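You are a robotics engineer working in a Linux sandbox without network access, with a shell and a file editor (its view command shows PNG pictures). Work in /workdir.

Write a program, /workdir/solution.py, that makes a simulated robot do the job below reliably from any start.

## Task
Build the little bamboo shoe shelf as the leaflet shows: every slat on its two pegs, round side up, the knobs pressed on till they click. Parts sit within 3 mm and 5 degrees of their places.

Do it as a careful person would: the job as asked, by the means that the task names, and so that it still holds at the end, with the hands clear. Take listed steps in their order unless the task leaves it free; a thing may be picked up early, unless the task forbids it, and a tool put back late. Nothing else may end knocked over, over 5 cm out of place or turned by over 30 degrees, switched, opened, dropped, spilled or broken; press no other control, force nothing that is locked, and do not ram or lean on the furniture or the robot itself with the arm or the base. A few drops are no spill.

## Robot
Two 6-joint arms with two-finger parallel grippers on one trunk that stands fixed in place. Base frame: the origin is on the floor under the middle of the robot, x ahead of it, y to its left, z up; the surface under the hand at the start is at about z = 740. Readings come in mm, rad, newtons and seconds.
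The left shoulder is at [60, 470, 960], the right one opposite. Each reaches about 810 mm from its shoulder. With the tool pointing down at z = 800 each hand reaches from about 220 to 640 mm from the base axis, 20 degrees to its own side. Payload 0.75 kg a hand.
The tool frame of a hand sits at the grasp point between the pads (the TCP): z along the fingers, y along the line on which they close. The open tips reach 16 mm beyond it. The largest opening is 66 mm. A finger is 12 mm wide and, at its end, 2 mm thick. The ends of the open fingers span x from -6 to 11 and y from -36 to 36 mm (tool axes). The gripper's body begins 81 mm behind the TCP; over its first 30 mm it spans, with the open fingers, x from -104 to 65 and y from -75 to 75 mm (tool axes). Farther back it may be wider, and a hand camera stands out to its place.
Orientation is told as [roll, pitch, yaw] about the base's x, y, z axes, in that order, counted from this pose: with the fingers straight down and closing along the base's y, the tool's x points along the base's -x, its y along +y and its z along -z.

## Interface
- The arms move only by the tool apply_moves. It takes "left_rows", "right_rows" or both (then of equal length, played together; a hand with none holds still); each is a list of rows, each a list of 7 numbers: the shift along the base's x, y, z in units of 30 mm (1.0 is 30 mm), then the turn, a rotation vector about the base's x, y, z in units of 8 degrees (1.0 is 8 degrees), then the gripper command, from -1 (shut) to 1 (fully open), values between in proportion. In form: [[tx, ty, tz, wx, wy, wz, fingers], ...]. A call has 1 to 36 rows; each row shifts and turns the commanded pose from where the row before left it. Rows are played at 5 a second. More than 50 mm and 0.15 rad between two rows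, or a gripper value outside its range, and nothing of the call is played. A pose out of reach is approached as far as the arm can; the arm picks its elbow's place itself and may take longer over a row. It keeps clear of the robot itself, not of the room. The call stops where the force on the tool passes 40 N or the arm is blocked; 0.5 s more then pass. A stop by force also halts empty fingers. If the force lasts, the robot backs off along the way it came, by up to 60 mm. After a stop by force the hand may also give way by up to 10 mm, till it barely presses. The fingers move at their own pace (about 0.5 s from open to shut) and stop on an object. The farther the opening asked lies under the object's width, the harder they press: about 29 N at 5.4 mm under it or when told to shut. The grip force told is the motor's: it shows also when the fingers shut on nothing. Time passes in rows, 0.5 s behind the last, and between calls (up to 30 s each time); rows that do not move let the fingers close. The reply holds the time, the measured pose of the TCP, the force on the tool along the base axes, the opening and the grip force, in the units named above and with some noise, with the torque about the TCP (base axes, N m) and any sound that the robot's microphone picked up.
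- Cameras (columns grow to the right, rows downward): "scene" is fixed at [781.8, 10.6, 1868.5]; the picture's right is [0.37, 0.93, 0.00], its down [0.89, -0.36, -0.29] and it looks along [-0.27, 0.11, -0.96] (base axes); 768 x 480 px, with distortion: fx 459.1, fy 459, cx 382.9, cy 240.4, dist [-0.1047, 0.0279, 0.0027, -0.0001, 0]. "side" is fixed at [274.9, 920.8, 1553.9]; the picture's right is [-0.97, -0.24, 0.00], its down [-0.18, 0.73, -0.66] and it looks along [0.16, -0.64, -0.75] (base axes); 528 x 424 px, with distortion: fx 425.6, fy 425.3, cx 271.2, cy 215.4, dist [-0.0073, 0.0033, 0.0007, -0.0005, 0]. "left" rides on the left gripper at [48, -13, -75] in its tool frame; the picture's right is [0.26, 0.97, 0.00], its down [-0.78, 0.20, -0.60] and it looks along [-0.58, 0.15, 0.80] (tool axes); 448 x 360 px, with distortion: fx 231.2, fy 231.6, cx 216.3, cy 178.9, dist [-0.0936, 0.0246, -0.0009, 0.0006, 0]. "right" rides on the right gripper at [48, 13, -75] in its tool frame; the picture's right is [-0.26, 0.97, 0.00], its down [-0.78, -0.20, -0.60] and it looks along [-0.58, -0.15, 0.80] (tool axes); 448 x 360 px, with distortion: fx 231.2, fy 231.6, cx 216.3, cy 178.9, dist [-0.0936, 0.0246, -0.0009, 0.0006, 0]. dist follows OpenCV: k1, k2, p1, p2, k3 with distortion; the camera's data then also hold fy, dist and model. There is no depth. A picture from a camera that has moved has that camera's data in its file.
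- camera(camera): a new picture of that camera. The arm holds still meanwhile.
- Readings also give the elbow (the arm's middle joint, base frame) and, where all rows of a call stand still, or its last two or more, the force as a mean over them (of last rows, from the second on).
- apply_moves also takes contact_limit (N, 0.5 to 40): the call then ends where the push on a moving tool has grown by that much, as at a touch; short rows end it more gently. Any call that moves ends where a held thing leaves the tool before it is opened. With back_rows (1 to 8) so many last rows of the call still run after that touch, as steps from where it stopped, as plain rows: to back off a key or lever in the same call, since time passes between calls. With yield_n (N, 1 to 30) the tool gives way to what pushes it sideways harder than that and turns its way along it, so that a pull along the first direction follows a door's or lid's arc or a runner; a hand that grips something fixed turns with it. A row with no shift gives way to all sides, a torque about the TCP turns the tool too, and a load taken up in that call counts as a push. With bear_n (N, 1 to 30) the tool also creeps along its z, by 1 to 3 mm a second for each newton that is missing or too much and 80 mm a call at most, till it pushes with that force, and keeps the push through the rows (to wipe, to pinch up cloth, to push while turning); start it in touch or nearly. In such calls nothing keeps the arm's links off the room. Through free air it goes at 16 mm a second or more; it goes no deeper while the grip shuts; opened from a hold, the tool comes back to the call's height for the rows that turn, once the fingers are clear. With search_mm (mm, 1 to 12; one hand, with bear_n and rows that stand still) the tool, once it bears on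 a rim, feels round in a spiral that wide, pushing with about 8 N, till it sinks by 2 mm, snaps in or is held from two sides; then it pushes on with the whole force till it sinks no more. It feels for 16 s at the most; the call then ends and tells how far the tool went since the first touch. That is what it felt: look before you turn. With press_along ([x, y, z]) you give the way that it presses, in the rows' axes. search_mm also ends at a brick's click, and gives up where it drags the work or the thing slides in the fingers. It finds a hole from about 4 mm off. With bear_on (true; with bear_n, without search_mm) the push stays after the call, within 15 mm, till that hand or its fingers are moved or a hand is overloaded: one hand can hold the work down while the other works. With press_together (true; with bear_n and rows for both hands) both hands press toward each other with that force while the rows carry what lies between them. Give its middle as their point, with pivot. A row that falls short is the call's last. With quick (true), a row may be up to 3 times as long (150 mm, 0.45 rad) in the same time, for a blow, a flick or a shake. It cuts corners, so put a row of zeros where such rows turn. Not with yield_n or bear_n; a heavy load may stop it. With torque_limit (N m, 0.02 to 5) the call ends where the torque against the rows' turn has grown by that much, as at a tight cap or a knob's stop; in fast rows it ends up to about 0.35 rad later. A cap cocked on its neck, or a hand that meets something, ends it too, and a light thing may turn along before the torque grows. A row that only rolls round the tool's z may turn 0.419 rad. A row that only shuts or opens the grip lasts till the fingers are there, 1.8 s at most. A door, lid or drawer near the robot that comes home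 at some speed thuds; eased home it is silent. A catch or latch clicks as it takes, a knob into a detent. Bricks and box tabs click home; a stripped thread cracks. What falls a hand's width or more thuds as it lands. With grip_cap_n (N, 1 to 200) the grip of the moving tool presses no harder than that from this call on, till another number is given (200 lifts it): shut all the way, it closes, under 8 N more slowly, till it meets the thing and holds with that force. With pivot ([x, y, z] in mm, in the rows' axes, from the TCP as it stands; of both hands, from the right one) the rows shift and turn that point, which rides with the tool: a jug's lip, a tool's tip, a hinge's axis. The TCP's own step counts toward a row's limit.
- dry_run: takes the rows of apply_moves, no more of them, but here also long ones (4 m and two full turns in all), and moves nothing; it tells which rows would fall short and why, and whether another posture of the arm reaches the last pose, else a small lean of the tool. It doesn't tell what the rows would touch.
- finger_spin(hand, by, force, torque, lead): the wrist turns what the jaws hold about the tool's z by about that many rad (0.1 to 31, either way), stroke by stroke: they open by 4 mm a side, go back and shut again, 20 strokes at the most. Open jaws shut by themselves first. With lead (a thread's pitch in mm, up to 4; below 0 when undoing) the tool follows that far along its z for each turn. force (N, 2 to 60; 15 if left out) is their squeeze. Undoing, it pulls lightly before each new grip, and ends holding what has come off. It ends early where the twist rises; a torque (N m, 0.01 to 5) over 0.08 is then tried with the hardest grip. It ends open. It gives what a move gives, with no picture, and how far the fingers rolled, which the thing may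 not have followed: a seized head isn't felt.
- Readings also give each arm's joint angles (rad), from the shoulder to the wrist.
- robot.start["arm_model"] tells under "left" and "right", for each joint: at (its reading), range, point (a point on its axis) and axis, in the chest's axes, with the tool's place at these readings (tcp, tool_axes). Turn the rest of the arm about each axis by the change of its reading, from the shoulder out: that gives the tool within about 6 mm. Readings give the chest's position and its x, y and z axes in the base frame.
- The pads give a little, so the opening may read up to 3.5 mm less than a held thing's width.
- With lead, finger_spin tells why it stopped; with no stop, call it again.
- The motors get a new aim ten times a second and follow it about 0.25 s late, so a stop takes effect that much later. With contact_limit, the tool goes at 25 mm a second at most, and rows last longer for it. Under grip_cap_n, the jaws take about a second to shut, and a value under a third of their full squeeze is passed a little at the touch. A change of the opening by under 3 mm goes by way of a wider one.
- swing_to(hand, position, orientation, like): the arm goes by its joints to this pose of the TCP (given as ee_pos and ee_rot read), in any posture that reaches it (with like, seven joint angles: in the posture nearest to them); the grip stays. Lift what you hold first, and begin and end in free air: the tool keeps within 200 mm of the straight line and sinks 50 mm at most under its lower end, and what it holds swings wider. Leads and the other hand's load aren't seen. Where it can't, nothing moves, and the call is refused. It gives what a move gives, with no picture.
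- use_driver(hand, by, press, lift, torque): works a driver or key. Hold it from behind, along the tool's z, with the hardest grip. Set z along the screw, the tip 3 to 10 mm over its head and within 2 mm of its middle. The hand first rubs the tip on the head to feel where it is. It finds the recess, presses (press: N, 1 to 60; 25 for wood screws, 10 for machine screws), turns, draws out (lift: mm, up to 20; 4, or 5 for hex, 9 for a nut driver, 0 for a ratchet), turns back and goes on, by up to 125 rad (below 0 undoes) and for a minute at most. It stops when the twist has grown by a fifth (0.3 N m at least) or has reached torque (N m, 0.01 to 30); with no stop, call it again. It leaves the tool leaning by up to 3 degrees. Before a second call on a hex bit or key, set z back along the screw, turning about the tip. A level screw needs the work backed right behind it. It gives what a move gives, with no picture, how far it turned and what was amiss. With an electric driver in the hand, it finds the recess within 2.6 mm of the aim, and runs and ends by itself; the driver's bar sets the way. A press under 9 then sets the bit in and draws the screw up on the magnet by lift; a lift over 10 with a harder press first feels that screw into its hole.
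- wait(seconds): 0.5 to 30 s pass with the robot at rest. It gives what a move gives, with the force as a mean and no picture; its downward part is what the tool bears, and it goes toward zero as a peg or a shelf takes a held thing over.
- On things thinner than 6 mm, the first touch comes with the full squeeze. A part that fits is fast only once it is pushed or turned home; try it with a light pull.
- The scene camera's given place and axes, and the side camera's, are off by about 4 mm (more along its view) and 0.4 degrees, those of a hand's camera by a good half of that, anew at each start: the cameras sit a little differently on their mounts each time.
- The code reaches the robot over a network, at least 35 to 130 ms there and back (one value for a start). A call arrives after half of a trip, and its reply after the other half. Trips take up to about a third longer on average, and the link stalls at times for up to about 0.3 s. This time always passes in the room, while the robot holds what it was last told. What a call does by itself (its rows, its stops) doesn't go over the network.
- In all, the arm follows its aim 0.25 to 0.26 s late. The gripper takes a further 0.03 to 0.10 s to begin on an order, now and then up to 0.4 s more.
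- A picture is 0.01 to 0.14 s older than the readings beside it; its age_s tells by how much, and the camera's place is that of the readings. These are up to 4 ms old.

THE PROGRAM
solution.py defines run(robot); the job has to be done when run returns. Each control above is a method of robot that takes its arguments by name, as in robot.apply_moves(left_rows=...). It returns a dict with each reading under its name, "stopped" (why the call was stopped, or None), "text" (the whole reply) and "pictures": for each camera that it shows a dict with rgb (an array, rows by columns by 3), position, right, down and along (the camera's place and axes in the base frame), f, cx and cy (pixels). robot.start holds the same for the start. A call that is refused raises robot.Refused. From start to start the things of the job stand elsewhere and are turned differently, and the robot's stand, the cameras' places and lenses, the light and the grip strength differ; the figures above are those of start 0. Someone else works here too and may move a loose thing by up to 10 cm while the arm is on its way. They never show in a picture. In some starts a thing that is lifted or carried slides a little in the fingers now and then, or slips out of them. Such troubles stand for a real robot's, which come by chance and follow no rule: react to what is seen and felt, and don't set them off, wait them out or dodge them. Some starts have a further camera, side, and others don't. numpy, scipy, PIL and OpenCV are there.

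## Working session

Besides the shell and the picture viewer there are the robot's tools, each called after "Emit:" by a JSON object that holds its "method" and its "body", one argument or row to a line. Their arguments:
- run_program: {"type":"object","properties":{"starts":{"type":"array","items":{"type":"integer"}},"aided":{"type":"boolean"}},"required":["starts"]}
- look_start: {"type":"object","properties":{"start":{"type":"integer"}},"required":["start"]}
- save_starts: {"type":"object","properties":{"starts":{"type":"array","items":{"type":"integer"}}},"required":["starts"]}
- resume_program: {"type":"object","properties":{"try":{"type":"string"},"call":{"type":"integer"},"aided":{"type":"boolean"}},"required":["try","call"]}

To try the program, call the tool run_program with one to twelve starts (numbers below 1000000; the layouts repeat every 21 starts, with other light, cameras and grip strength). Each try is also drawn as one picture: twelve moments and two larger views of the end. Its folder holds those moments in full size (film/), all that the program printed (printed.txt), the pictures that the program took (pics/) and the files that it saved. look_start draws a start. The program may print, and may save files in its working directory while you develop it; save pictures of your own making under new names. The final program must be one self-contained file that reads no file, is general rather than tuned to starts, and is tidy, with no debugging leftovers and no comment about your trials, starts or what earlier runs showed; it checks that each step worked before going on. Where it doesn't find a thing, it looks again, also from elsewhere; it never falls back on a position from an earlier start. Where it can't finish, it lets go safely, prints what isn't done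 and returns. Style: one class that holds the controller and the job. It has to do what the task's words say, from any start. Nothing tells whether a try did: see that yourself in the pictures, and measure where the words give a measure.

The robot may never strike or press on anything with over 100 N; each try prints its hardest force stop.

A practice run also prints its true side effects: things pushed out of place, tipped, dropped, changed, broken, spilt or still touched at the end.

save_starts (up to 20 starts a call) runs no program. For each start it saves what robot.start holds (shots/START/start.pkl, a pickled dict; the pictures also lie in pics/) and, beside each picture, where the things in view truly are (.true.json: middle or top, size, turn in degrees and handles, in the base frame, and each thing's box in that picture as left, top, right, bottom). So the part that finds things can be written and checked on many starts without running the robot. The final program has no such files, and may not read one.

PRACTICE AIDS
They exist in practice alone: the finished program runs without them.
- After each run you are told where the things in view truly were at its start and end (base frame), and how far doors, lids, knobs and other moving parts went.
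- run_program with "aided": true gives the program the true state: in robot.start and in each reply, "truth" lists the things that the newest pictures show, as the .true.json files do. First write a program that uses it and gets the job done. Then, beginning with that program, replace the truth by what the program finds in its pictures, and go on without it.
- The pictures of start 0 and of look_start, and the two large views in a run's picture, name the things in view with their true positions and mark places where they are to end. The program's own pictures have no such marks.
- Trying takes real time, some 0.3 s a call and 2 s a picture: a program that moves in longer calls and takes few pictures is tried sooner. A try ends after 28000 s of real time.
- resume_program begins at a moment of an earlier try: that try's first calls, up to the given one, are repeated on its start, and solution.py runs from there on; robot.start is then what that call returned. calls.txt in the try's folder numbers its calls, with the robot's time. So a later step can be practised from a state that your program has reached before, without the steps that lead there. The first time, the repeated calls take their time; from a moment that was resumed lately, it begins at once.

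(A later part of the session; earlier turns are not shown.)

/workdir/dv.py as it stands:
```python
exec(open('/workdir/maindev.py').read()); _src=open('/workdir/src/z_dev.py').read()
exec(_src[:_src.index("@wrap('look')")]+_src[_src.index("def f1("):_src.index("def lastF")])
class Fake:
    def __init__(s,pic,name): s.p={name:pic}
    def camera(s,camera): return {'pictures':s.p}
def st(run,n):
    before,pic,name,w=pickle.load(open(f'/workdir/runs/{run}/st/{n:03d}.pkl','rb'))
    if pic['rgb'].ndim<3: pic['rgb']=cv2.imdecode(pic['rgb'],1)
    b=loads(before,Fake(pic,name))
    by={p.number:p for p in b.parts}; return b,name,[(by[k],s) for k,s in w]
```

Emit:
{"method": "run_program", "body": {
  "starts": [57,58,59,60,61,62,63,64,65,66,67,68]
}}

```text
start 57: the program ran to its end; ended at 1721 s after 625 calls; force stops 0; side effects: none; picture: runs/022_start57/film.png
truly, at the start (base frame, mm): shelf frame middle [477.0, -61.0, 763.0], turned -89.0 degrees; bamboo slat middle [417.0, 131.0, 744.0], turned -89.0 degrees; bamboo slat middle [396.0, -277.0, 744.0], turned -94.0 degrees; bamboo slat middle [435.0, 188.0, 744.0], turned 98.0 degrees; bamboo slat middle [412.0, -322.0, 744.0], turned -90.0 degrees; bamboo slat middle [372.0, 246.0, 744.0], turned -91.0 degrees; bamboo slat middle [411.0, -376.0, 744.0], turned -94.0 degrees; bamboo slat middle [370.0, 290.0, 744.0], turned -93.0 degrees; bamboo slat middle [435.0, -427.0, 744.0], turned -88.0 degrees; bamboo slat middle [393.0, 367.0, 744.0], turned -106.0 degrees; bamboo slat middle [440.0, -493.0, 744.0], turned -77.0 degrees; top rail middle [347.0, -65.0, 755.0], turned -90.0 degrees; top rail middle [640.0, -140.0, 755.0], turned -91.0 degrees; bamboo post middle [649.0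, 347.0, 829.0], turned -90.0 degrees; bamboo post middle [649.0, 291.0, 829.0], turned -90.0 degrees; bamboo post middle [650.0, 235.0, 829.0], turned -90.0 degrees
truly, at the end (base frame, mm): shelf frame middle [475.0, -60.0, 763.0], turned -89.0 degrees; bamboo slat middle [473.0, 40.0, 780.0], turned -88.0 degrees; bamboo slat middle [476.0, -60.0, 910.0], turned 92.0 degrees; bamboo slat middle [475.0, -60.0, 780.0], turned 92.0 degrees; bamboo slat middle [478.0, -160.0, 780.0], turned -88.0 degrees; bamboo slat middle [475.0, -10.0, 780.0], turned 92.0 degrees; bamboo slat middle [477.0, -110.0, 780.0], turned -89.0 degrees; bamboo slat middle [475.0, -10.0, 910.0], turned -89.0 degrees; bamboo slat middle [477.0, -110.0, 910.0], turned -88.0 degrees; bamboo slat middle [474.0, 40.0, 910.0], turned 92.0 degrees; bamboo slat middle [479.0, -161.0, 910.0], turned -88.0 degrees; top rail middle [408.0, -62.0, 901.0], turned 91.0 degrees; top rail middle [544.0, -58.0, 901.0], turned -88.0 degrees; bamboo post middle [404.0, 83.0, 840.0], turned -90.0 degrees; bamboo post middle [540.0, 87.0, 840.0], turned -120.0 degrees; bamboo post middle [412.0, -207.0, 840.0], turned -133.0 degrees
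The shelf is built.
seated [5, 4, 2, 4, 5] calls 625

start 58: the program ran to its end; ended at 1822 s after 636 calls; force stops 0; side effects: none; picture: runs/022_start58/film.png
truly, at the start (base frame, mm): shelf frame middle [443.0, 132.0, 763.0], turned -93.0 degrees; bamboo slat middle [353.0, 347.0, 744.0], turned -93.0 degrees; bamboo slat middle [361.0, -69.0, 744.0], turned -90.0 degrees; bamboo slat middle [372.0, 409.0, 744.0], turned -88.0 degrees; bamboo slat middle [370.0, -147.0, 744.0], turned -90.0 degrees; bamboo slat middle [363.0, 482.0, 744.0], turned 112.0 degrees; bamboo slat middle [604.0, -127.0, 744.0], turned 84.0 degrees; bamboo slat middle [604.0, 447.0, 744.0], turned 6.0 degrees; bamboo slat middle [393.0, -194.0, 744.0], turned -95.0 degrees; bamboo slat middle [362.0, 593.0, 744.0], turned -97.0 degrees; bamboo slat middle [329.0, -268.0, 744.0], turned -91.0 degrees; top rail middle [284.0, 142.0, 755.0], turned -85.0 degrees; top rail middle [618.0, 126.0, 755.0], turned -89.0 degrees; bamboo post middle [532.0, 526.0, 829.0], turned -96.0 degrees; bamboo post middle [526.0, 471.0, 829.0], turned -96.0 degrees; bamboo post middle [520.0, 415.0, 829.0], turned -96.0 degrees
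truly, at the end (base frame, mm): shelf frame middle [443.0, 132.0, 763.0], turned -93.0 degrees; bamboo slat middle [442.0, 132.0, 780.0], turned -93.0 degrees; bamboo slat middle [440.0, 81.0, 910.0], turned -93.0 degrees; bamboo slat middle [445.0, 181.0, 780.0], turned -93.0 degrees; bamboo slat middle [446.0, 181.0, 910.0], turned -94.0 degrees; bamboo slat middle [441.0, 83.0, 780.0], turned 87.0 degrees; bamboo slat middle [437.0, 32.0, 780.0], turned 87.0 degrees; bamboo slat middle [443.0, 131.0, 910.0], turned 87.0 degrees; bamboo slat middle [438.0, 32.0, 910.0], turned -93.0 degrees; bamboo slat middle [448.0, 232.0, 780.0], turned -93.0 degrees; bamboo slat middle [450.0, 231.0, 910.0], turned -93.0 degrees; top rail middle [512.0, 128.0, 901.0], turned -93.0 degrees; top rail middle [375.0, 135.0, 901.0], turned -94.0 degrees; bamboo post middle [384.0, 281.0, 840.0], turned -93.0 degrees; bamboo post middle [519.0, 273.0, 840.0], turned -93.0 degrees; bamboo post middle [367.0, -10.0, 840.0], turned 163.0 degrees
The shelf is built.
seated [5, 4, 2, 4, 5] calls 636

start 59: the program ran to its end; ended at 1988 s after 717 calls; force stops 0; side effects: none; picture: runs/022_start59/film.png
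truly, at the start (base frame, mm): shelf frame middle [435.0, 87.0, 763.0], turned -89.0 degrees; bamboo slat middle [357.0, 287.0, 744.0], turned -92.0 degrees; bamboo slat middle [360.0, -131.0, 744.0], turned -90.0 degrees; bamboo slat middle [336.0, 336.0, 744.0], turned -95.0 degrees; bamboo slat middle [372.0, -178.0, 744.0], turned -87.0 degrees; bamboo slat middle [384.0, 396.0, 744.0], turned -93.0 degrees; bamboo slat middle [368.0, -227.0, 744.0], turned -91.0 degrees; bamboo slat middle [403.0, 472.0, 744.0], turned -94.0 degrees; bamboo slat middle [566.0, -385.0, 744.0], turned 16.0 degrees; bamboo slat middle [365.0, 543.0, 744.0], turned 95.0 degrees; bamboo slat middle [390.0, -336.0, 744.0], turned -91.0 degrees; top rail middle [267.0, 78.0, 755.0], turned -88.0 degrees; top rail middle [598.0, 105.0, 755.0], turned -87.0 degrees; bamboo post middle [564.0, 492.0, 829.0], turned -80.0 degrees; bamboo post middle [574.0, 437.0, 829.0], turned -80.0 degrees; bamboo post middle [583.0, 382.0, 829.0], turned -80.0 degrees
truly, at the end (base frame, mm): shelf frame middle [435.0, 87.0, 763.0], turned -89.0 degrees; bamboo slat middle [433.0, 186.0, 780.0], turned -89.0 degrees; bamboo slat middle [436.0, 37.0, 780.0], turned -89.0 degrees; bamboo slat middle [436.0, 88.0, 910.0], turned -89.0 degrees; bamboo slat middle [438.0, -12.0, 910.0], turned -89.0 degrees; bamboo slat middle [435.0, 138.0, 910.0], turned -89.0 degrees; bamboo slat middle [436.0, 86.0, 780.0], turned 91.0 degrees; bamboo slat middle [434.0, 136.0, 780.0], turned -89.0 degrees; bamboo slat middle [436.0, 37.0, 910.0], turned 91.0 degrees; bamboo slat middle [434.0, 187.0, 910.0], turned 91.0 degrees; bamboo slat middle [436.0, -13.0, 780.0], turned 91.0 degrees; top rail middle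 [368.0, 86.0, 901.0], turned -89.0 degrees; top rail middle [504.0, 89.0, 901.0], turned -89.0 degrees; bamboo post middle [364.0, 231.0, 840.0], turned -91.0 degrees; bamboo post middle [501.0, 233.0, 840.0], turned -88.0 degrees; bamboo post middle [370.0, -59.0, 840.0], turned -148.0 degrees
Setback: a knob isn't where it was
The shelf is built.
seated [5, 4, 2, 4, 5] calls 717

start 60: the program ran to its end; ended at 1789 s after 628 calls; force stops 0; side effects: none; picture: runs/022_start60/film.png
truly, at the start (base frame, mm): shelf frame middle [440.0, 135.0, 763.0], turned -90.0 degrees; bamboo slat middle [383.0, 338.0, 744.0], turned -82.0 degrees; bamboo slat middle [325.0, -66.0, 744.0], turned -92.0 degrees; bamboo slat middle [340.0, 400.0, 744.0], turned -98.0 degrees; bamboo slat middle [363.0, -108.0, 744.0], turned -90.0 degrees; bamboo slat middle [320.0, 487.0, 744.0], turned 106.0 degrees; bamboo slat middle [415.0, -163.0, 744.0], turned -95.0 degrees; bamboo slat middle [604.0, 468.0, 744.0], turned 14.0 degrees; bamboo slat middle [445.0, -238.0, 744.0], turned -93.0 degrees; bamboo slat middle [332.0, 570.0, 744.0], turned -89.0 degrees; bamboo slat middle [475.0, -298.0, 744.0], turned -88.0 degrees; top rail middle [288.0, 134.0, 755.0], turned -88.0 degrees; top rail middle [583.0, 135.0, 755.0], turned -90.0 degrees; bamboo post middle [520.0, 524.0, 829.0], turned -90.0 degrees; bamboo post middle [520.0, 468.0, 829.0], turned -90.0 degrees; bamboo post middle [520.0, 412.0, 829.0], turned -90.0 degrees
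truly, at the end (base frame, mm): shelf frame middle [440.0, 135.0, 763.0], turned -90.0 degrees; bamboo slat middle [441.0, 134.0, 780.0], turned -90.0 degrees; bamboo slat middle [441.0, 235.0, 780.0], turned -90.0 degrees; bamboo slat middle [440.0, 185.0, 780.0], turned -90.0 degrees; bamboo slat middle [441.0, 34.0, 780.0], turned -90.0 degrees; bamboo slat middle [441.0, 186.0, 910.0], turned 91.0 degrees; bamboo slat middle [440.0, 85.0, 780.0], turned -90.0 degrees; bamboo slat middle [440.0, 236.0, 910.0], turned 90.0 degrees; bamboo slat middle [441.0, 36.0, 910.0], turned -90.0 degrees; bamboo slat middle [441.0, 135.0, 910.0], turned -89.0 degrees; bamboo slat middle [442.0, 86.0, 910.0], turned -89.0 degrees; top rail middle [373.0, 135.0, 901.0], turned -90.0 degrees; top rail middle [509.0, 136.0, 901.0], turned -90.0 degrees; bamboo post middle [508.0, 281.0, 840.0], turned -100.0 degrees; bamboo post middle [373.0, -10.0, 840.0], turned -151.0 degrees; bamboo post middle [372.0, 279.0, 840.0], turned -90.0 degrees
Setback: a slat isn't where it was
Setback: a post has slipped out
Setback: the held slat can't be made out
The shelf is built.
seated [5, 4, 2, 4, 5] calls 628

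start 61: the program ran to its end; ended at 1579 s after 574 calls; force stops 0; side effects: none; picture: runs/022_start61/film.png
truly, at the start (base frame, mm): shelf frame middle [451.0, 42.0, 763.0], turned -92.0 degrees; bamboo slat middle [374.0, 235.0, 744.0], turned -90.0 degrees; bamboo slat middle [326.0, -158.0, 744.0], turned 95.0 degrees; bamboo slat middle [319.0, 287.0, 744.0], turned -95.0 degrees; bamboo slat middle [591.0, -254.0, 744.0], turned 24.0 degrees; bamboo slat middle [357.0, 347.0, 744.0], turned -92.0 degrees; bamboo slat middle [328.0, -248.0, 744.0], turned 114.0 degrees; bamboo slat middle [406.0, 405.0, 744.0], turned -88.0 degrees; bamboo slat middle [414.0, -334.0, 744.0], turned -93.0 degrees; bamboo slat middle [328.0, 479.0, 744.0], turned -88.0 degrees; bamboo slat middle [382.0, -388.0, 744.0], turned -96.0 degrees; top rail middle [295.0, 45.0, 755.0], turned -82.0 degrees; top rail middle [584.0, 26.0, 755.0], turned -89.0 degrees; bamboo post middle [570.0, 422.0, 829.0], turned -99.0 degrees; bamboo post middle [562.0, 366.0, 829.0], turned -99.0 degrees; bamboo post middle [553.0, 311.0, 829.0], turned -99.0 degrees
truly, at the end (base frame, mm): shelf frame middle [451.0, 43.0, 763.0], turned -91.0 degrees; bamboo slat middle [454.0, 143.0, 780.0], turned -91.0 degrees; bamboo slat middle [450.0, -7.0, 780.0], turned 89.0 degrees; bamboo slat middle [453.0, 92.0, 910.0], turned -91.0 degrees; bamboo slat middle [449.0, -57.0, 910.0], turned 88.0 degrees; bamboo slat middle [452.0, 43.0, 910.0], turned 88.0 degrees; bamboo slat middle [448.0, -58.0, 780.0], turned 89.0 degrees; bamboo slat middle [452.0, 92.0, 780.0], turned -92.0 degrees; bamboo slat middle [451.0, 43.0, 780.0], turned -91.0 degrees; bamboo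 slat middle [454.0, 143.0, 910.0], turned -92.0 degrees; bamboo slat middle [451.0, -7.0, 910.0], turned 89.0 degrees; top rail middle [520.0, 41.0, 901.0], turned -91.0 degrees; top rail middle [384.0, 45.0, 901.0], turned -91.0 degrees; bamboo post middle [387.0, 189.0, 840.0], turned -90.0 degrees; bamboo post middle [523.0, 186.0, 840.0], turned -92.0 degrees; bamboo post middle [380.0, -101.0, 840.0], turned 164.0 degrees
The shelf is built.
seated [5, 4, 2, 4, 5] calls 574

start 62: the program ran to its end; ended at 1466 s after 564 calls; force stops 0; side effects: none; picture: runs/022_start62/film.png
truly, at the start (base frame, mm): shelf frame middle [430.0, -19.0, 763.0], turned -92.0 degrees; bamboo slat middle [367.0, 188.0, 744.0], turned -92.0 degrees; bamboo slat middle [358.0, -217.0, 744.0], turned -88.0 degrees; bamboo slat middle [339.0, 235.0, 744.0], turned -87.0 degrees; bamboo slat middle [364.0, -274.0, 744.0], turned -88.0 degrees; bamboo slat middle [351.0, 305.0, 744.0], turned -89.0 degrees; bamboo slat middle [568.0, -351.0, 744.0], turned -171.0 degrees; bamboo slat middle [354.0, 362.0, 744.0], turned -90.0 degrees; bamboo slat middle [339.0, -364.0, 744.0], turned -70.0 degrees; bamboo slat middle [339.0, 413.0, 744.0], turned -92.0 degrees; bamboo slat middle [371.0, -455.0, 744.0], turned -90.0 degrees; top rail middle [277.0, -6.0, 755.0], turned -85.0 degrees; top rail middle [570.0, -23.0, 755.0], turned -89.0 degrees; bamboo post middle [515.0, 388.0, 829.0], turned -82.0 degrees; bamboo post middle [523.0, 333.0, 829.0], turned -82.0 degrees; bamboo post middle [531.0, 278.0, 829.0], turned -82.0 degrees
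truly, at the end (base frame, mm): shelf frame middle [430.0, -19.0, 763.0], turned -92.0 degrees; bamboo slat middle [430.0, -20.0, 780.0], turned -92.0 degrees; bamboo slat middle [428.0, -69.0, 780.0], turned -92.0 degrees; bamboo slat middle [432.0, 32.0, 910.0], turned -92.0 degrees; bamboo slat middle [428.0, -69.0, 910.0], turned -92.0 degrees; bamboo slat middle [434.0, 82.0, 910.0], turned -92.0 degrees; bamboo slat middle [430.0, -18.0, 910.0], turned -92.0 degrees; bamboo slat middle [431.0, 30.0, 780.0], turned -92.0 degrees; bamboo slat middle [426.0, -118.0, 910.0], turned -92.0 degrees; bamboo slat middle [433.0, 80.0, 780.0], turned -92.0 degrees; bamboo slat middle [426.0, -119.0, 780.0], turned -92.0 degrees; top rail middle [498.0, -21.0, 901.0], turned -92.0 degrees; top rail middle [362.0, -16.0, 901.0], turned -92.0 degrees; bamboo post middle [367.0, 128.0, 840.0], turned -91.0 degrees; bamboo post middle [502.0, 124.0, 840.0], turned -137.0 degrees; bamboo post middle [358.0, -162.0, 840.0], turned -168.0 degrees
The shelf is built.
seated [5, 4, 2, 4, 5] calls 564

start 63: the program ran to its end; ended at 1639 s after 600 calls; force stops 0; side effects: none; picture: runs/022_start63/film.png
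truly, at the start (base frame, mm): shelf frame middle [436.0, 130.0, 763.0], turned -93.0 degrees; bamboo slat middle [347.0, 336.0, 744.0], turned -90.0 degrees; bamboo slat middle [361.0, -69.0, 744.0], turned -90.0 degrees; bamboo slat middle [343.0, 394.0, 744.0], turned -90.0 degrees; bamboo slat middle [412.0, -116.0, 744.0], turned -95.0 degrees; bamboo slat middle [363.0, 438.0, 744.0], turned -93.0 degrees; bamboo slat middle [336.0, -183.0, 744.0], turned -94.0 degrees; bamboo slat middle [358.0, 511.0, 744.0], turned -85.0 degrees; bamboo slat middle [672.0, -222.0, 744.0], turned 43.0 degrees; bamboo slat middle [352.0, 590.0, 744.0], turned 80.0 degrees; bamboo slat middle [473.0, -290.0, 744.0], turned -84.0 degrees; top rail middle [300.0, 139.0, 755.0], turned -88.0 degrees; top rail middle [594.0, 300.0, 755.0], turned 91.0 degrees; bamboo post middle [513.0, 549.0, 829.0], turned -92.0 degrees; bamboo post middle [510.0, 493.0, 829.0], turned -92.0 degrees; bamboo post middle [508.0, 437.0, 829.0], turned -92.0 degrees
truly, at the end (base frame, mm): shelf frame middle [436.0, 130.0, 763.0], turned -93.0 degrees; bamboo slat middle [434.0, 80.0, 780.0], turned -93.0 degrees; bamboo slat middle [438.0, 180.0, 780.0], turned -93.0 degrees; bamboo slat middle [439.0, 180.0, 910.0], turned -93.0 degrees; bamboo slat middle [440.0, 230.0, 780.0], turned -93.0 degrees; bamboo slat middle [435.0, 130.0, 780.0], turned -93.0 degrees; bamboo slat middle [432.0, 30.0, 910.0], turned 88.0 degrees; bamboo slat middle [441.0, 230.0, 910.0], turned -93.0 degrees; bamboo slat middle [432.0, 31.0, 780.0], turned 88.0 degrees; bamboo slat middle [437.0, 131.0, 910.0], turned -93.0 degrees; bamboo slat middle [434.0, 80.0, 910.0], turned -93.0 degrees; top rail middle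 [505.0, 127.0, 901.0], turned -93.0 degrees; top rail middle [369.0, 133.0, 901.0], turned 87.0 degrees; bamboo post middle [374.0, 278.0, 840.0], turned -94.0 degrees; bamboo post middle [511.0, 272.0, 840.0], turned -93.0 degrees; bamboo post middle [362.0, -11.0, 840.0], turned -151.0 degrees
The shelf is built.
seated [5, 4, 2, 4, 5] calls 600

start 64: the program ran to its end; ended at 1733 s after 634 calls; force stops 0; side effects: none; picture: runs/022_start64/film.png
truly, at the start (base frame, mm): shelf frame middle [479.0, 132.0, 763.0], turned -93.0 degrees; bamboo slat middle [376.0, 339.0, 744.0], turned -94.0 degrees; bamboo slat middle [396.0, -66.0, 744.0], turned -89.0 degrees; bamboo slat middle [401.0, 398.0, 744.0], turned -88.0 degrees; bamboo slat middle [409.0, -153.0, 744.0], turned -76.0 degrees; bamboo slat middle [417.0, 450.0, 744.0], turned -85.0 degrees; bamboo slat middle [550.0, -189.0, 744.0], turned -165.0 degrees; bamboo slat middle [407.0, 498.0, 744.0], turned -90.0 degrees; bamboo slat middle [667.0, -282.0, 744.0], turned -170.0 degrees; bamboo slat middle [429.0, 563.0, 744.0], turned -79.0 degrees; bamboo slat middle [382.0, -226.0, 744.0], turned -100.0 degrees; top rail middle [315.0, 131.0, 755.0], turned -85.0 degrees; top rail middle [647.0, 121.0, 755.0], turned -85.0 degrees; bamboo post middle [573.0, 514.0, 829.0], turned -68.0 degrees; bamboo post middle [594.0, 462.0, 829.0], turned -68.0 degrees; bamboo post middle [616.0, 410.0, 829.0], turned -68.0 degrees
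truly, at the end (base frame, mm): shelf frame middle [479.0, 133.0, 763.0], turned -93.0 degrees; bamboo slat middle [484.0, 232.0, 910.0], turned -93.0 degrees; bamboo slat middle [476.0, 82.0, 910.0], turned -93.0 degrees; bamboo slat middle [481.0, 183.0, 780.0], turned -93.0 degrees; bamboo slat middle [474.0, 32.0, 910.0], turned -93.0 degrees; bamboo slat middle [481.0, 183.0, 910.0], turned -93.0 degrees; bamboo slat middle [478.0, 132.0, 910.0], turned -93.0 degrees; bamboo slat middle [478.0, 133.0, 780.0], turned -93.0 degrees; bamboo slat middle [475.0, 83.0, 780.0], turned 86.0 degrees; bamboo slat middle [484.0, 232.0, 780.0], turned -93.0 degrees; bamboo slat middle [473.0, 32.0, 780.0], turned 87.0 degrees; top rail middle [411.0, 136.0, 901.0], turned -93.0 degrees; top rail middle [546.0, 129.0, 901.0], turned -93.0 degrees; bamboo post middle [419.0, 281.0, 840.0], turned -93.0 degrees; bamboo post middle [554.0, 274.0, 840.0], turned -137.0 degrees; bamboo post middle [403.0, -9.0, 840.0], turned -169.0 degrees
The shelf is built.
seated [5, 4, 2, 4, 5] calls 634

start 65: the program ran to its end; ended at 1847 s after 644 calls; force stops 0; side effects: none; picture: runs/022_start65/film.png
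truly, at the start (base frame, mm): shelf frame middle [425.0, 34.0, 763.0], turned -91.0 degrees; bamboo slat middle [360.0, 244.0, 744.0], turned -88.0 degrees; bamboo slat middle [689.0, -277.0, 744.0], turned 153.0 degrees; bamboo slat middle [366.0, 322.0, 744.0], turned -99.0 degrees; bamboo slat middle [361.0, -224.0, 744.0], turned -85.0 degrees; bamboo slat middle [586.0, 390.0, 744.0], turned 178.0 degrees; bamboo slat middle [363.0, -275.0, 744.0], turned -90.0 degrees; bamboo slat middle [365.0, 384.0, 744.0], turned -84.0 degrees; bamboo slat middle [333.0, -342.0, 744.0], turned -91.0 degrees; bamboo slat middle [382.0, 500.0, 744.0], turned -85.0 degrees; bamboo slat middle [556.0, -314.0, 744.0], turned -30.0 degrees; top rail middle [274.0, 33.0, 755.0], turned -87.0 degrees; top rail middle [558.0, 45.0, 755.0], turned -93.0 degrees; bamboo post middle [520.0, 424.0, 829.0], turned -90.0 degrees; bamboo post middle [520.0, 368.0, 829.0], turned -90.0 degrees; bamboo post middle [520.0, 312.0, 829.0], turned -90.0 degrees
truly, at the end (base frame, mm): shelf frame middle [425.0, 34.0, 763.0], turned -90.0 degrees; bamboo slat middle [426.0, 134.0, 780.0], turned -91.0 degrees; bamboo slat middle [424.0, 33.0, 780.0], turned 90.0 degrees; bamboo slat middle [425.0, 84.0, 780.0], turned -91.0 degrees; bamboo slat middle [424.0, -16.0, 780.0], turned -90.0 degrees; bamboo slat middle [425.0, 33.0, 910.0], turned -91.0 degrees; bamboo slat middle [425.0, -18.0, 910.0], turned 89.0 degrees; bamboo slat middle [426.0, 133.0, 910.0], turned -91.0 degrees; bamboo slat middle [424.0, -67.0, 780.0], turned -90.0 degrees; bamboo slat middle [425.0, 82.0, 910.0], turned -91.0 degrees; bamboo slat middle [424.0, -67.0, 910.0], turned -90.0 degrees; top rail middle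 [357.0, 34.0, 901.0], turned -91.0 degrees; top rail middle [493.0, 32.0, 901.0], turned -90.0 degrees; bamboo post middle [358.0, 179.0, 840.0], turned -89.0 degrees; bamboo post middle [494.0, 178.0, 840.0], turned 14.0 degrees; bamboo post middle [356.0, -111.0, 840.0], turned 164.0 degrees
Setback: the held slat can't be made out
The shelf is built.
seated [5, 4, 2, 4, 5] calls 644

start 66: the program ran to its end; ended at 1168 s after 321 calls; force stops 0; side effects: none; picture: runs/022_start66/film.png
truly, at the start (base frame, mm): shelf frame middle [458.0, 24.0, 763.0], turned -90.0 degrees; bamboo slat middle [342.0, 229.0, 744.0], turned -85.0 degrees; bamboo slat middle [329.0, -175.0, 744.0], turned -88.0 degrees; bamboo slat middle [359.0, 280.0, 744.0], turned -86.0 degrees; bamboo slat middle [376.0, -231.0, 744.0], turned -85.0 degrees; bamboo slat middle [357.0, 347.0, 744.0], turned -92.0 degrees; bamboo slat middle [382.0, -399.0, 744.0], turned 96.0 degrees; bamboo slat middle [362.0, 407.0, 744.0], turned -91.0 degrees; bamboo slat middle [324.0, -312.0, 744.0], turned -94.0 degrees; bamboo slat middle [372.0, 495.0, 744.0], turned -99.0 degrees; bamboo slat middle [586.0, -451.0, 744.0], turned 11.0 degrees; top rail middle [281.0, 29.0, 755.0], turned -95.0 degrees; top rail middle [583.0, 35.0, 755.0], turned -90.0 degrees; bamboo post middle [527.0, 424.0, 829.0], turned -99.0 degrees; bamboo post middle [518.0, 368.0, 829.0], turned -99.0 degrees; bamboo post middle [509.0, 313.0, 829.0], turned -99.0 degrees
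truly, at the end (base frame, mm): shelf frame middle [458.0, 24.0, 763.0], turned -90.0 degrees; bamboo slat middle [342.0, 229.0, 744.0], turned -85.0 degrees; bamboo slat middle [329.0, -175.0, 744.0], turned -88.0 degrees; bamboo slat middle [359.0, 280.0, 744.0], turned -86.0 degrees; bamboo slat middle [458.0, 23.0, 780.0], turned -90.0 degrees; bamboo slat middle [458.0, 74.0, 780.0], turned -90.0 degrees; bamboo slat middle [458.0, -76.0, 780.0], turned 90.0 degrees; bamboo slat middle [458.0, 124.0, 780.0], turned -90.0 degrees; bamboo slat middle [324.0, -312.0, 744.0], turned -94.0 degrees; bamboo slat middle [372.0, 495.0, 744.0], turned -99.0 degrees; bamboo slat middle [457.0, -26.0, 780.0], turned 90.0 degrees; top rail middle [390.0, 23.0, 901.0], turned -90.0 degrees; top rail middle [583.0, 35.0, 755.0], turned -90.0 degrees; bamboo post middle [389.0, 168.0, 840.0], turned -90.0 degrees; bamboo post middle [525.0, 170.0, 840.0], turned -150.0 degrees; bamboo post middle [391.0, -121.0, 840.0], turned 173.0 degrees
Setback: no rail can be brought to its place
Setback: no rail can be brought to its place
Setback: no rail can be brought to its place
Setback: no rail can be brought to its place
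Setback: no rail can be brought to its place
Setback: no rail can be brought to its place
Setback: no rail can be brought to its place
Setback: no rail can be brought to its place
Setback: no rail can be brought to its place
Setback: no rail can be brought to its place
Setback: no rail can be brought to its place
Setback: no rail can be brought to its place
Setback: no rail can be brought to its place
Setback: no rail can be brought to its place
Setback: no rail can be brought to its place
Setback: no rail can be brought to its place
Setback: no rail can be brought to its place
Setback: no rail can be brought to its place
Setback: no rail can be brought to its place
Setback: no rail can be brought to its place
Setback: no rail can be brought to its place
Setback: no rail can be brought to its place
Setback: no rail can be brought to its place
Setback: no rail can be brought to its place
Not done: 1 of the 2 top rails.
Not done: 4 of the 4 knobs.
Not done: 5 of the 5 upper slats.
seated [5, 4, 1, 0, 0] calls 321

start 67: the program ran to its end; ended at 1767 s after 631 calls; force stops 0; side effects: none; picture: runs/022_start67/film.png
truly, at the start (base frame, mm): shelf frame middle [490.0, 131.0, 763.0], turned -94.0 degrees; bamboo slat middle [391.0, 341.0, 744.0], turned -98.0 degrees; bamboo slat middle [373.0, -80.0, 744.0], turned -93.0 degrees; bamboo slat middle [409.0, 392.0, 744.0], turned -90.0 degrees; bamboo slat middle [439.0, -132.0, 744.0], turned -90.0 degrees; bamboo slat middle [368.0, 444.0, 744.0], turned -94.0 degrees; bamboo slat middle [423.0, -172.0, 744.0], turned -89.0 degrees; bamboo slat middle [369.0, 538.0, 744.0], turned -73.0 degrees; bamboo slat middle [502.0, -222.0, 744.0], turned -87.0 degrees; bamboo slat middle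 [697.0, 476.0, 744.0], turned -21.0 degrees; bamboo slat middle [420.0, -273.0, 744.0], turned -93.0 degrees; top rail middle [341.0, 127.0, 755.0], turned -91.0 degrees; top rail middle [640.0, 136.0, 755.0], turned -90.0 degrees; bamboo post middle [547.0, 542.0, 829.0], turned -83.0 degrees; bamboo post middle [553.0, 486.0, 829.0], turned -83.0 degrees; bamboo post middle [560.0, 430.0, 829.0], turned -83.0 degrees
truly, at the end (base frame, mm): shelf frame middle [489.0, 131.0, 763.0], turned -93.0 degrees; bamboo slat middle [492.0, 181.0, 780.0], turned -94.0 degrees; bamboo slat middle [487.0, 81.0, 910.0], turned -93.0 degrees; bamboo slat middle [496.0, 231.0, 780.0], turned -94.0 degrees; bamboo slat middle [484.0, 32.0, 910.0], turned -93.0 degrees; bamboo slat middle [493.0, 181.0, 910.0], turned -93.0 degrees; bamboo slat middle [490.0, 131.0, 910.0], turned -93.0 degrees; bamboo slat middle [489.0, 131.0, 780.0], turned -94.0 degrees; bamboo slat middle [496.0, 232.0, 910.0], turned -93.0 degrees; bamboo slat middle [486.0, 82.0, 780.0], turned -93.0 degrees; bamboo slat middle [483.0, 32.0, 780.0], turned -93.0 degrees; top rail middle [422.0, 136.0, 901.0], turned -93.0 degrees; top rail middle [558.0, 128.0, 901.0], turned -93.0 degrees; bamboo post middle [431.0, 281.0, 840.0], turned -104.0 degrees; bamboo post middle [566.0, 272.0, 840.0], turned -93.0 degrees; bamboo post middle [414.0, -9.0, 840.0], turned -153.0 degrees
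The shelf is built.
seated [5, 4, 2, 4, 5] calls 631

start 68: the program ran to its end; ended at 1889 s after 585 calls; force stops 0; side effects: none; picture: runs/022_start68/film.png
truly, at the start (base frame, mm): shelf frame middle [441.0, 80.0, 763.0], turned -91.0 degrees; bamboo slat middle [367.0, 283.0, 744.0], turned -92.0 degrees; bamboo slat middle [342.0, -129.0, 744.0], turned -87.0 degrees; bamboo slat middle [329.0, 331.0, 744.0], turned -91.0 degrees; bamboo slat middle [362.0, -172.0, 744.0], turned -90.0 degrees; bamboo slat middle [328.0, 404.0, 744.0], turned 89.0 degrees; bamboo slat middle [576.0, -352.0, 744.0], turned 166.0 degrees; bamboo slat middle [324.0, 461.0, 744.0], turned -90.0 degrees; bamboo slat middle [371.0, -292.0, 744.0], turned -90.0 degrees; bamboo slat middle [358.0, 513.0, 744.0], turned -86.0 degrees; bamboo slat middle [436.0, -353.0, 744.0], turned -89.0 degrees; top rail middle [278.0, 82.0, 755.0], turned -88.0 degrees; top rail middle [591.0, 78.0, 755.0], turned -82.0 degrees; bamboo post middle [515.0, 478.0, 829.0], turned -77.0 degrees; bamboo post middle [527.0, 423.0, 829.0], turned -77.0 degrees; bamboo post middle [540.0, 369.0, 829.0], turned -77.0 degrees
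truly, at the end (base frame, mm): shelf frame middle [440.0, 80.0, 763.0], turned -91.0 degrees; bamboo slat middle [441.0, 179.0, 780.0], turned -91.0 degrees; bamboo slat middle [342.0, -129.0, 744.0], turned -87.0 degrees; bamboo slat middle [329.0, 331.0, 744.0], turned -91.0 degrees; bamboo slat middle [438.0, -19.0, 780.0], turned -91.0 degrees; bamboo slat middle [328.0, 404.0, 744.0], turned 89.0 degrees; bamboo slat middle [439.0, 30.0, 780.0], turned 89.0 degrees; bamboo slat middle [324.0, 461.0, 744.0], turned -90.0 degrees; bamboo slat middle [371.0, -292.0, 744.0], turned -90.0 degrees; bamboo slat middle [442.0, 129.0, 780.0], turned -91.0 degrees; bamboo slat middle [441.0, 80.0, 780.0], turned -91.0 degrees; top rail middle [372.0, 82.0, 901.0], turned -91.0 degrees; top rail middle [508.0, 79.0, 901.0], turned -91.0 degrees; bamboo post middle [374.0, 227.0, 840.0], turned -92.0 degrees; bamboo post middle [510.0, 224.0, 840.0], turned -90.0 degrees; bamboo post middle [370.0, -64.0, 840.0], turned -150.0 degrees
Setback: a slat isn't where it was
Setback: a knob isn't where it was
Setback: a knob hasn't gone home
Setback: a knob isn't where it was
Setback: no knob can be brought to its place
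Setback: a knob isn't where it was
Setback: a knob isn't where it was
Setback: no knob can be brought to its place
Setback: no knob can be brought to its place
Setback: no knob can be brought to its place
Setback: no knob can be brought to its place
Setback: no knob can be brought to its place
Setback: no knob can be brought to its place
Setback: no knob can be brought to its place
Setback: no knob can be brought to its place
Setback: no knob can be brought to its place
Setback: no knob can be brought to its place
Setback: no knob can be brought to its place
Setback: no knob can be brought to its place
Setback: no knob can be brought to its place
Setback: no knob can be brought to its place
Setback: no knob can be brought to its place
Setback: no knob can be brought to its place
Setback: no knob can be brought to its place
Not done: 1 of the 4 knobs.
Not done: 5 of the 5 upper slats.
seated [5, 4, 2, 3, 0] calls 585
```

```bash
cd /workdir; grep -E 'PICK|PUT|TROUBLE|SURVEY' runs/022_start66/dev.txt | cut -c1-170 | head -45; echo; grep -E 'PICK|PUT|TROUBLE|SURVEY|!!' runs/022_start68/dev.txt | cut -c1-190 | head -90
```

```text
SURVEY 4 []
PICK c24 slat31 at [593 -446 740] right cost 0.8 tcp [-30 0 19] tilt 12 skew 0 rough 0 aside 0.0 t220
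PUT c32 slat31 frame[0 -50 36] cost 0.6
PICK c46 slat38 at [366 412 740] left cost 0.0 tcp [-26 0 18] tilt 0 skew 0 rough 0 aside 0.0 t413
PUT c56 slat38 frame[0 100 36] cost 0.0
PICK c70 slat39 at [361 352 740] left cost 0.0 tcp [-26 0 18] tilt 0 skew 0 rough 0 aside 0.0 t636
PUT c78 slat39 frame[0 50 36] cost 0.0
PICK c93 slat40 at [389 -394 740] right cost 0.0 tcp [-26 0 18] tilt 0 skew 0 rough 0 aside 0.0 t882
PUT c103 slat40 frame[0 -100 36] cost 0.0
PICK c118 slat32 at [383 -226 740] right cost 1.7 tcp [-48 0 20] tilt 24 skew 0 rough 0 aside 0.0 t1109
PUT c127 slat32 frame[0 0 36] cost 0.5
SURVEY 144 []
PICK c144 knob44 at [532 -188 740] right cost 5.7 tcp [4 0 22] tilt 0 skew 0 rough 0 aside 0.0 t1270
PUT c157 knob44 table[337 -20 0] cost 5.7
PICK c166 post25 at [504 264 747] left cost 4.1 tcp [12 0 116] tilt -56 skew 0 rough 0 aside 0.0 t1445
PUT c178 post25 frame[68 -145 18] cost 1.9
PICK c194 post26 at [512 319 747] left cost 1.3 tcp [11 0 118] tilt -46 skew 0 rough 0 aside 0.0 t1578
PUT c204 post26 frame[-68 -145 18] cost 0.0
PICK c221 post27 at [521 374 747] left cost 0.1 tcp [2 0 124] tilt 10 skew 0 rough 0 aside 0.0 t1717
PUT c229 post27 frame[68 145 18] cost 0.0
PICK c243 post28 at [530 430 747] left cost 0.0 tcp [4 0 124] tilt 0 skew 0 rough 0 aside 0.0 t1864
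PUT c251 post28 frame[-68 145 18] cost 0.0
SURVEY 267 []
PICK c267 rail29 at [287 34 740] left cost 6.2 tcp [0 7 20] tilt -12 skew 0 rough 0 aside 0.0 t2048
PUT c278 rail29 frame[-68 0 146] cost 6.0
TROUBLE 294 no rail can be brought to its place
SURVEY 299 []
TROUBLE 299 no rail can be brought to its place
SURVEY 300 []
TROUBLE 300 no rail can be brought to its place
SURVEY 301 []
TROUBLE 301 no rail can be brought to its place
SURVEY 302 []
TROUBLE 302 no rail can be brought to its place
SURVEY 303 []
TROUBLE 303 no rail can be brought to its place
SURVEY 304 []
TROUBLE 304 no rail can be brought to its place
SURVEY 305 []
TROUBLE 305 no rail can be brought to its place
SURVEY 306 []
TROUBLE 306 no rail can be brought to its place
SURVEY 307 []
TROUBLE 307 no rail can be brought to its place
SURVEY 308 []

SURVEY 3 []
PICK c24 slat31 at [365 -169 740] right cost 0.5 tcp [-30 0 19] tilt 12 skew 0 rough 0 aside 0.0 t270
PUT c33 slat31 frame[0 -100 36] cost 0.3
PICK c49 slat36 at [359 517 740] left cost 0.0 tcp [-26 0 18] tilt 0 skew 0 rough 0 aside 0.0 t451
PUT c60 slat36 frame[0 50 36] cost 0.0
PICK c73 slat37 at [368 286 740] left cost 0.0 tcp [-26 0 18] tilt 0 skew 0 rough 0 aside 0.0 t638
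TROUBLE 77 a slat isn't where it was
SURVEY 81 [('slat37', '[305 267 740 -4 0]')]
PICK c81 slat39 at [581 -348 740] right cost 1.2 tcp [-48 0 20] tilt 24 skew 0 rough 0 aside 0.0 t750
PUT c92 slat39 frame[0 -50 36] cost 0.3
PICK c106 slat37 at [305 267 740] left cost 2.7 tcp [19 0 18] tilt 0 skew 0 rough 0 aside 0.0 t963
PICK c112 slat37 at [304 267 740] left cost 0.7 tcp [-26 0 18] tilt 0 skew 0 rough 0 aside 0.0 t1057
PUT c122 slat37 frame[0 100 36] cost 0.0
PICK c138 slat33 at [441 -351 740] right cost 8.5 tcp [-53 0 19] tilt 40 skew 0 rough 0 aside 0.0 t1239
PUT c150 slat33 frame[0 0 36] cost 5.7
SURVEY 175 []
PICK c175 knob41 at [491 -138 740] right cost 8.3 tcp [4 0 22] tilt 0 skew 0 rough 0 aside 0.0 t1675
PUT c184 knob41 table[301 -185 0] cost 8.3
PICK c193 knob42 at [368 -234 740] right cost 8.7 tcp [6 0 21] tilt -12 skew 0 rough 0 aside 0.0 t1818
PUT c201 knob42 table[331 40 0] cost 8.5
PICK c210 knob42 at [331 42 740] left cost 5.0 tcp [4 0 22] tilt 0 skew 0 rough 0 aside 0.0 t1979
PUT c225 knob42 table[321 280 0] cost 5.0
TROUBLE 234 a knob isn't where it was
SURVEY 238 [('knob42', '[322 280 740 -0 0]')]
PICK c238 rail29 at [593 82 740] left cost 9.9 tcp [-0 -36 22] tilt 33 skew 0 rough 0 aside 0.0 t2137
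PUT c250 rail29 table[442 84 -1] cost 7.0
PICK c259 post25 at [554 318 747] left cost 1.3 tcp [11 0 118] tilt -46 skew 0 rough 0 aside 0.0 t2261
PUT c267 post25 frame[68 -145 18] cost 0.0
PICK c285 post26 at [543 373 747] left cost 0.5 tcp [-0 0 125] tilt 19 skew 0 rough 0 aside 0.0 t2380
PUT c294 post26 frame[-68 -145 18] cost 0.2
PICK c311 post27 at [529 427 747] left cost 0.0 tcp [4 0 124] tilt 0 skew 0 rough 0 aside 0.0 t2516
PUT c320 post27 frame[68 145 18] cost 0.0
PICK c337 post28 at [515 481 747] left cost 0.0 tcp [4 0 124] tilt 0 skew 0 rough 0 aside 0.0 t2613
PUT c347 post28 frame[-68 145 18] cost 0.0
SURVEY 371 []
PICK c371 rail29 at [444 80 785] left cost 1.0 tcp [0 25 19] tilt -24 skew 0 rough 0 aside 0.0 t2790
PUT c381 rail29 frame[68 0 146] cost 0.1
PICK c397 rail30 at [281 85 740] left cost 0.0 tcp [0 4 20] tilt 0 skew 0 rough 0 aside 0.0 t2969
PUT c407 rail30 frame[-68 0 146] cost 0.0
SURVEY 426 []
PICK c426 knob43 at [504 -220 740] right cost 0.0 tcp [4 0 22] tilt 0 skew 0 rough 0 aside 0.0 t3114
PUT c435 knob43 frame[-68 -145 166] cost 0.0
  !! 445 {'heard': 'snap'}
PICK c448 knob44 at [608 -134 740] right cost 0.8 tcp [8 0 19] tilt -24 skew 0 rough 0 aside 0.0 t3220
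PUT c458 knob44 frame[68 -145 166] cost 0.0
  !! 466 {'heard': 'snap'}
PICK c469 knob42 at [321 280 740] left cost 1.6 tcp [6 0 21] tilt -12 skew 0 rough 0 aside 0.0 t3299
PUT c482 knob42 frame[-68 145 166] cost 0.0
  !! 492 {'heard': 'snap'}
PICK c495 knob41 at [304 -182 740] left cost 3.0 tcp [-4 0 22] tilt 38 skew 0 rough 0 aside 0.0 t3390
PUT c505 knob41 frame[68 145 166] cost 0.2
  !! 516 {'heard': 'snap'}
  !! 518 {'heard': 'pop'}
TROUBLE 519 a knob hasn't gone home
SURVEY 524 []
PICK c524 knob41 at [511 228 905] left cost 0.9 tcp [4 0 22] tilt 0 skew 0 rough 0 aside 0.0 t3522
TROUBLE 527 a knob isn't where it was
SURVEY 540 [('knob41', '[857 787 740 -0 0]')]
TROUBLE 540 no knob can be brought to its place
SURVEY 548 [('knob41', '[643 167 740 -0 0]')]
PICK c548 knob41 at [643 167 740] left cost 10.4 tcp [-8 0 29] tilt 55 skew 0 rough 0 aside 0.0 t3644
TROUBLE 551 a knob isn't where it was
SURVEY 563 [('knob41', '[470 764 740 0 0]')]
PICK c563 knob41 at [470 764 740] left cost 2.0 tcp [4 0 22] tilt 0 skew 0 rough 0 aside 0.0 t3722
TROUBLE 565 a knob isn't where it was
SURVEY 569 [('knob41', '[770 738 740 -0 0]')]
TROUBLE 569 no knob can be brought to its place
SURVEY 570 []
TROUBLE 570 no knob can be brought to its place
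SURVEY 571 []
TROUBLE 571 no knob can be brought to its place
SURVEY 572 []
TROUBLE 572 no knob can be brought to its place
SURVEY 573 []
TROUBLE 573 no knob can be brought to its place
SURVEY 574 []
TROUBLE 574 no knob can be brought to its place
SURVEY 575 []
TROUBLE 575 no knob can be brought to its place
SURVEY 576 []
TROUBLE 576 no knob can be brought to its place
SURVEY 577 []
TROUBLE 577 no knob can be brought to its place
SURVEY 578 []
TROUBLE 578 no knob can be brought to its place
SURVEY 579 []
TROUBLE 579 no knob can be brought to its place
SURVEY 580 []
TROUBLE 580 no knob can be brought to its place
SURVEY 581 []
```

```bash
cd /workdir && sed -n '/PICK c495/,/SURVEY 548/p' runs/022_start68/dev.txt | cut -c1-230; cat ov.py
```

```text
PICK c495 knob41 at [304 -182 740] left cost 3.0 tcp [-4 0 22] tilt 38 skew 0 rough 0 aside 0.0 t3390
   travel left c495-496 q[-1.23 0.89 1.18 0.09 0.41 -0.15] left [-1.5 -8.3 15.7][-3.6 -2.1 1.5]
  look#149 c497 left agree 0.98 n5 knob41:1.00/0.86/59 0.4s
   sight moved [0.0 -0.0 -0.0][-0.0 0.0 -0.2]
    to c498 [4.2 -20.9 -2.6][-3.6 -2.1 1.3] left [0.5 -0.4 3.1][-0.1 -0.3 -0.0] F[-5 17 4]
  look#150 c499 left agree 0.99 n5 knob41:0.98/0.82/59 0.4s
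   sight moved [0.0 -0.0 -0.0][0.0 -0.0 0.1]
    to c500 [8.2 -18.4 -22.1][-0.1 -0.2 0.1] left [-1.2 0.7 -1.0][-0.4 -0.1 0.0] F[-8 21 4]
    to c501 [-1.2 0.7 -1.0][-0.4 -0.1 0.0] left [0.7 3.4 -1.8][0.4 0.2 -0.0] F[6 -19 -5]
    to c502 [0.7 3.4 -1.8][0.4 0.2 -0.0] left [1.0 -1.0 3.5][-0.1 -0.1 0.3] F[6 -21 -8]
   opening 0 c503 -> 22.8 32.1
    to c504 [0.0 0.0 37.7][0.0 0.0 0.0] left [-0.5 -1.4 1.4][-0.2 -0.1 0.1] F[7 -21 -6]
  look#151 c505 left agree 0.94 n4 knob41:0.51/0.40/41 1.5s
   load moved [-0.8 0.3 -0.6][0.3 -0.7 -0.3] open 22.8
PUT c505 knob41 frame[68 145 166] cost 0.2
   travel left c505-507 q[-0.26 0.42 1.44 -0.68 1.18 1.52] left [1.2 6.0 -8.5][0.8 -1.1 -0.8]
  look#152 c508 left agree 0.87 n14 frame23:0.83/0.59/41 knob41:0.68/0.47/40 4.8s
   load moved [0.1 -0.1 0.1][0.1 0.1 -0.0] open 22.8
    to c509 [2.3 6.7 -22.9][0.7 -1.2 -0.8] left [2.4 0.1 1.3][0.0 -0.5 0.2] F[3 -1 5]
  look#153 c510 left agree 0.83 n14 frame23:0.64/0.49/53 knob41:0.63/0.45/41 finger-13:0.52/0.30/44 5.7s
   load moved [-0.0 -0.0 0.1][-0.1 0.3 0.1] open 22.8
    ease c510-513 [2.1 0.5 -6.4]>[-1.5 -0.8 1.2][-0.5 -1.3 -0.2][0.1 -0.5 1.1][0.1 0.1 0.1]
  look#154 c514 left agree 0.83 n14 frame23:0.61/0.40/44 slat31:0.51/0.51/57 knob41:0.62/0.49/40 finger-13:0.52/0.35/42 5.7s
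   load moved [0.1 0.0 0.1][-0.0 0.1 0.0] open 22.7
    to c515 [0.1 -0.6 -7.5][-0.0 0.0 0.1] left [-0.4 -0.9 -0.1][0.1 -0.2 -0.3] F[0 -0 4]
  !! 516 {'heard': 'snap'}
    to c516 [-0.4 -0.9 -11.8][0.1 -0.2 -0.3] left [-1.1 2.2 -0.6][0.2 0.2 -0.1] F[6 -0 8]
   SEAT off [1.3 -2.6 -0.1] F[-3 -0 2]
  !! 518 {'heard': 'pop'}
   opening 34 c518 -> 33.7 0.1
    to c519 [-0.1 33.8 43.4][0.0 0.0 0.0] left [-0.9 -1.8 -1.7][-0.4 -0.1 -0.1] F[0 -1 -7]
TROUBLE 519 a knob hasn't gone home
   opening 34 c520 -> 33.7 0.1
    to c521 [-0.2 33.6 43.6][0.0 0.0 0.0] left [0.9 -0.4 -0.3][0.1 -0.2 -0.1] F[0 -1 -6]
   travel left c521-522 q[1.35 -0.30 1.75 0.00 1.69 0.00] left [-2.1 -2.6 -10.0][-1.3 -0.8 0.8]
  look#155 c523 scene agree 0.93 n18 knob41:0.38/0.34/16 knob42:0.44/0.33/16 1.0s
  look#156 c524 side agree 0.91 n21  0.6s
SURVEY 524 []
PICK c524 knob41 at [511 228 905] left cost 0.9 tcp [4 0 22] tilt 0 skew 0 rough 0 aside 0.0 t3522
   travel left c524-526 q[-0.51 0.58 0.98 -0.00 1.59 2.49] left [3.0 1.7 14.3][-1.1 -2.1 0.5]
  look#157 c527 left agree 0.83 n16 knob41:0.65/0.49/51 2.5s
   sight moved [-11.0 5.3 14.2][18.7 96.2 -30.4]
TROUBLE 527 a knob isn't where it was
   opening 34 c528 -> 33.7 0.0
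    to c529 [3.0 -1.4 54.9][0.0 0.0 0.0] left [-1.3 0.9 -0.7][-0.1 -0.2 0.0] F[-20 10 -9]
   travel left c529-531 q[1.35 -0.30 1.75 0.00 1.69 0.00] left [-3.3 0.5 -9.4][1.6 -1.8 -0.8]
  look#158 c532 scene agree 0.95 n17 knob42:0.29/0.19/14 1.0s
  look#159 c533 side agree 0.91 n21  0.5s
   travel left c533-534 q[-0.88 0.19 1.53 -0.00 1.68 -0.04] left [0.7 4.7 10.3][-0.5 -0.9 -0.2]
  look#160 c535 left agree 0.94 n15  0.7s
   travel left c535-536 q[-0.45 0.32 1.33 -0.00 1.75 -0.04] left [2.9 -1.1 0.7][-0.3 -0.3 0.5]
  look#161 c537 left agree 0.84 n12 knob42:0.21/0.16/43 0.9s
   travel left c537-538 q[0.08 0.31 1.34 -0.01 1.74 -0.03] left [-2.8 -1.9 1.6][0.1 0.3 -0.5]
  look#162 c539 left agree 1.00 n7  0.3s
   travel left c539-540 q[1.35 -0.30 1.75 0.00 1.69 0.00] left [1.9 3.7 -12.3][-1.3 0.2 0.5]
SURVEY 540 [('knob41', '[857 787 740 -0 0]')]
TROUBLE 540 no knob can be brought to its place
  look#163 c541 scene agree 0.93 n18 knob41:0.38/0.32/16 knob42:0.31/0.22/13 1.1s
  look#164 c542 side agree 0.91 n21  0.6s
   travel left c542-544 q[-0.88 0.19 1.53 -0.00 1.68 -0.04] left [-1.1 -0.9 7.6][-0.9 -0.9 -0.2]
  look#165 c545 left agree 0.95 n15  0.7s
   travel left c545-546 q[-0.45 0.32 1.33 -0.00 1.75 -0.04] left [0.8 -1.0 2.1][-0.0 -0.2 -0.1]
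  look#166 c547 left agree 0.85 n12 knob42:0.32/0.18/50 0.8s
   travel left c547-548 q[1.35 -0.30 1.75 0.00 1.69 0.00] left [0.4 0.1 -9.4][-1.2 0.1 0.3]
SURVEY 548 [('knob41', '[643 167 740 -0 0]')]
exec(open('/workdir/dv.py').read())
run,cols,sc=sys.argv[1],int(sys.argv[2]),float(sys.argv[3]); ims=[]
for n in sys.argv[4:]:
    r=run
    if ':' in n: r,n=n.split(':')
    raw=n.endswith('r'); k=int(n.rstrip('r')); b,name,w=st(r,k); v=b.look(name,w)
    if raw: v=Record(picture=v.picture,camera=v.camera)
    elif b.visible_bodies(v): m=b.mean; b.fit(v,b.visible_bodies(v),m)
    im=np.ascontiguousarray(overlay(v)); im=cv2.resize(im,(int(896*sc),int(720*sc)) if cols>1 else None,fx=sc,fy=sc,interpolation=cv2.INTER_AREA); cv2.putText(im,r[-7:]+':'+n,(4,16),0,.6,(0,255,255),2); ims.append(im)
while len(ims)%cols: ims.append(ims[0]*0)
cv2.imwrite('/workdir/v/a.png',np.vstack([np.hstack(ims[i:i+cols]) for i in range(0,len(ims),cols)]))
```

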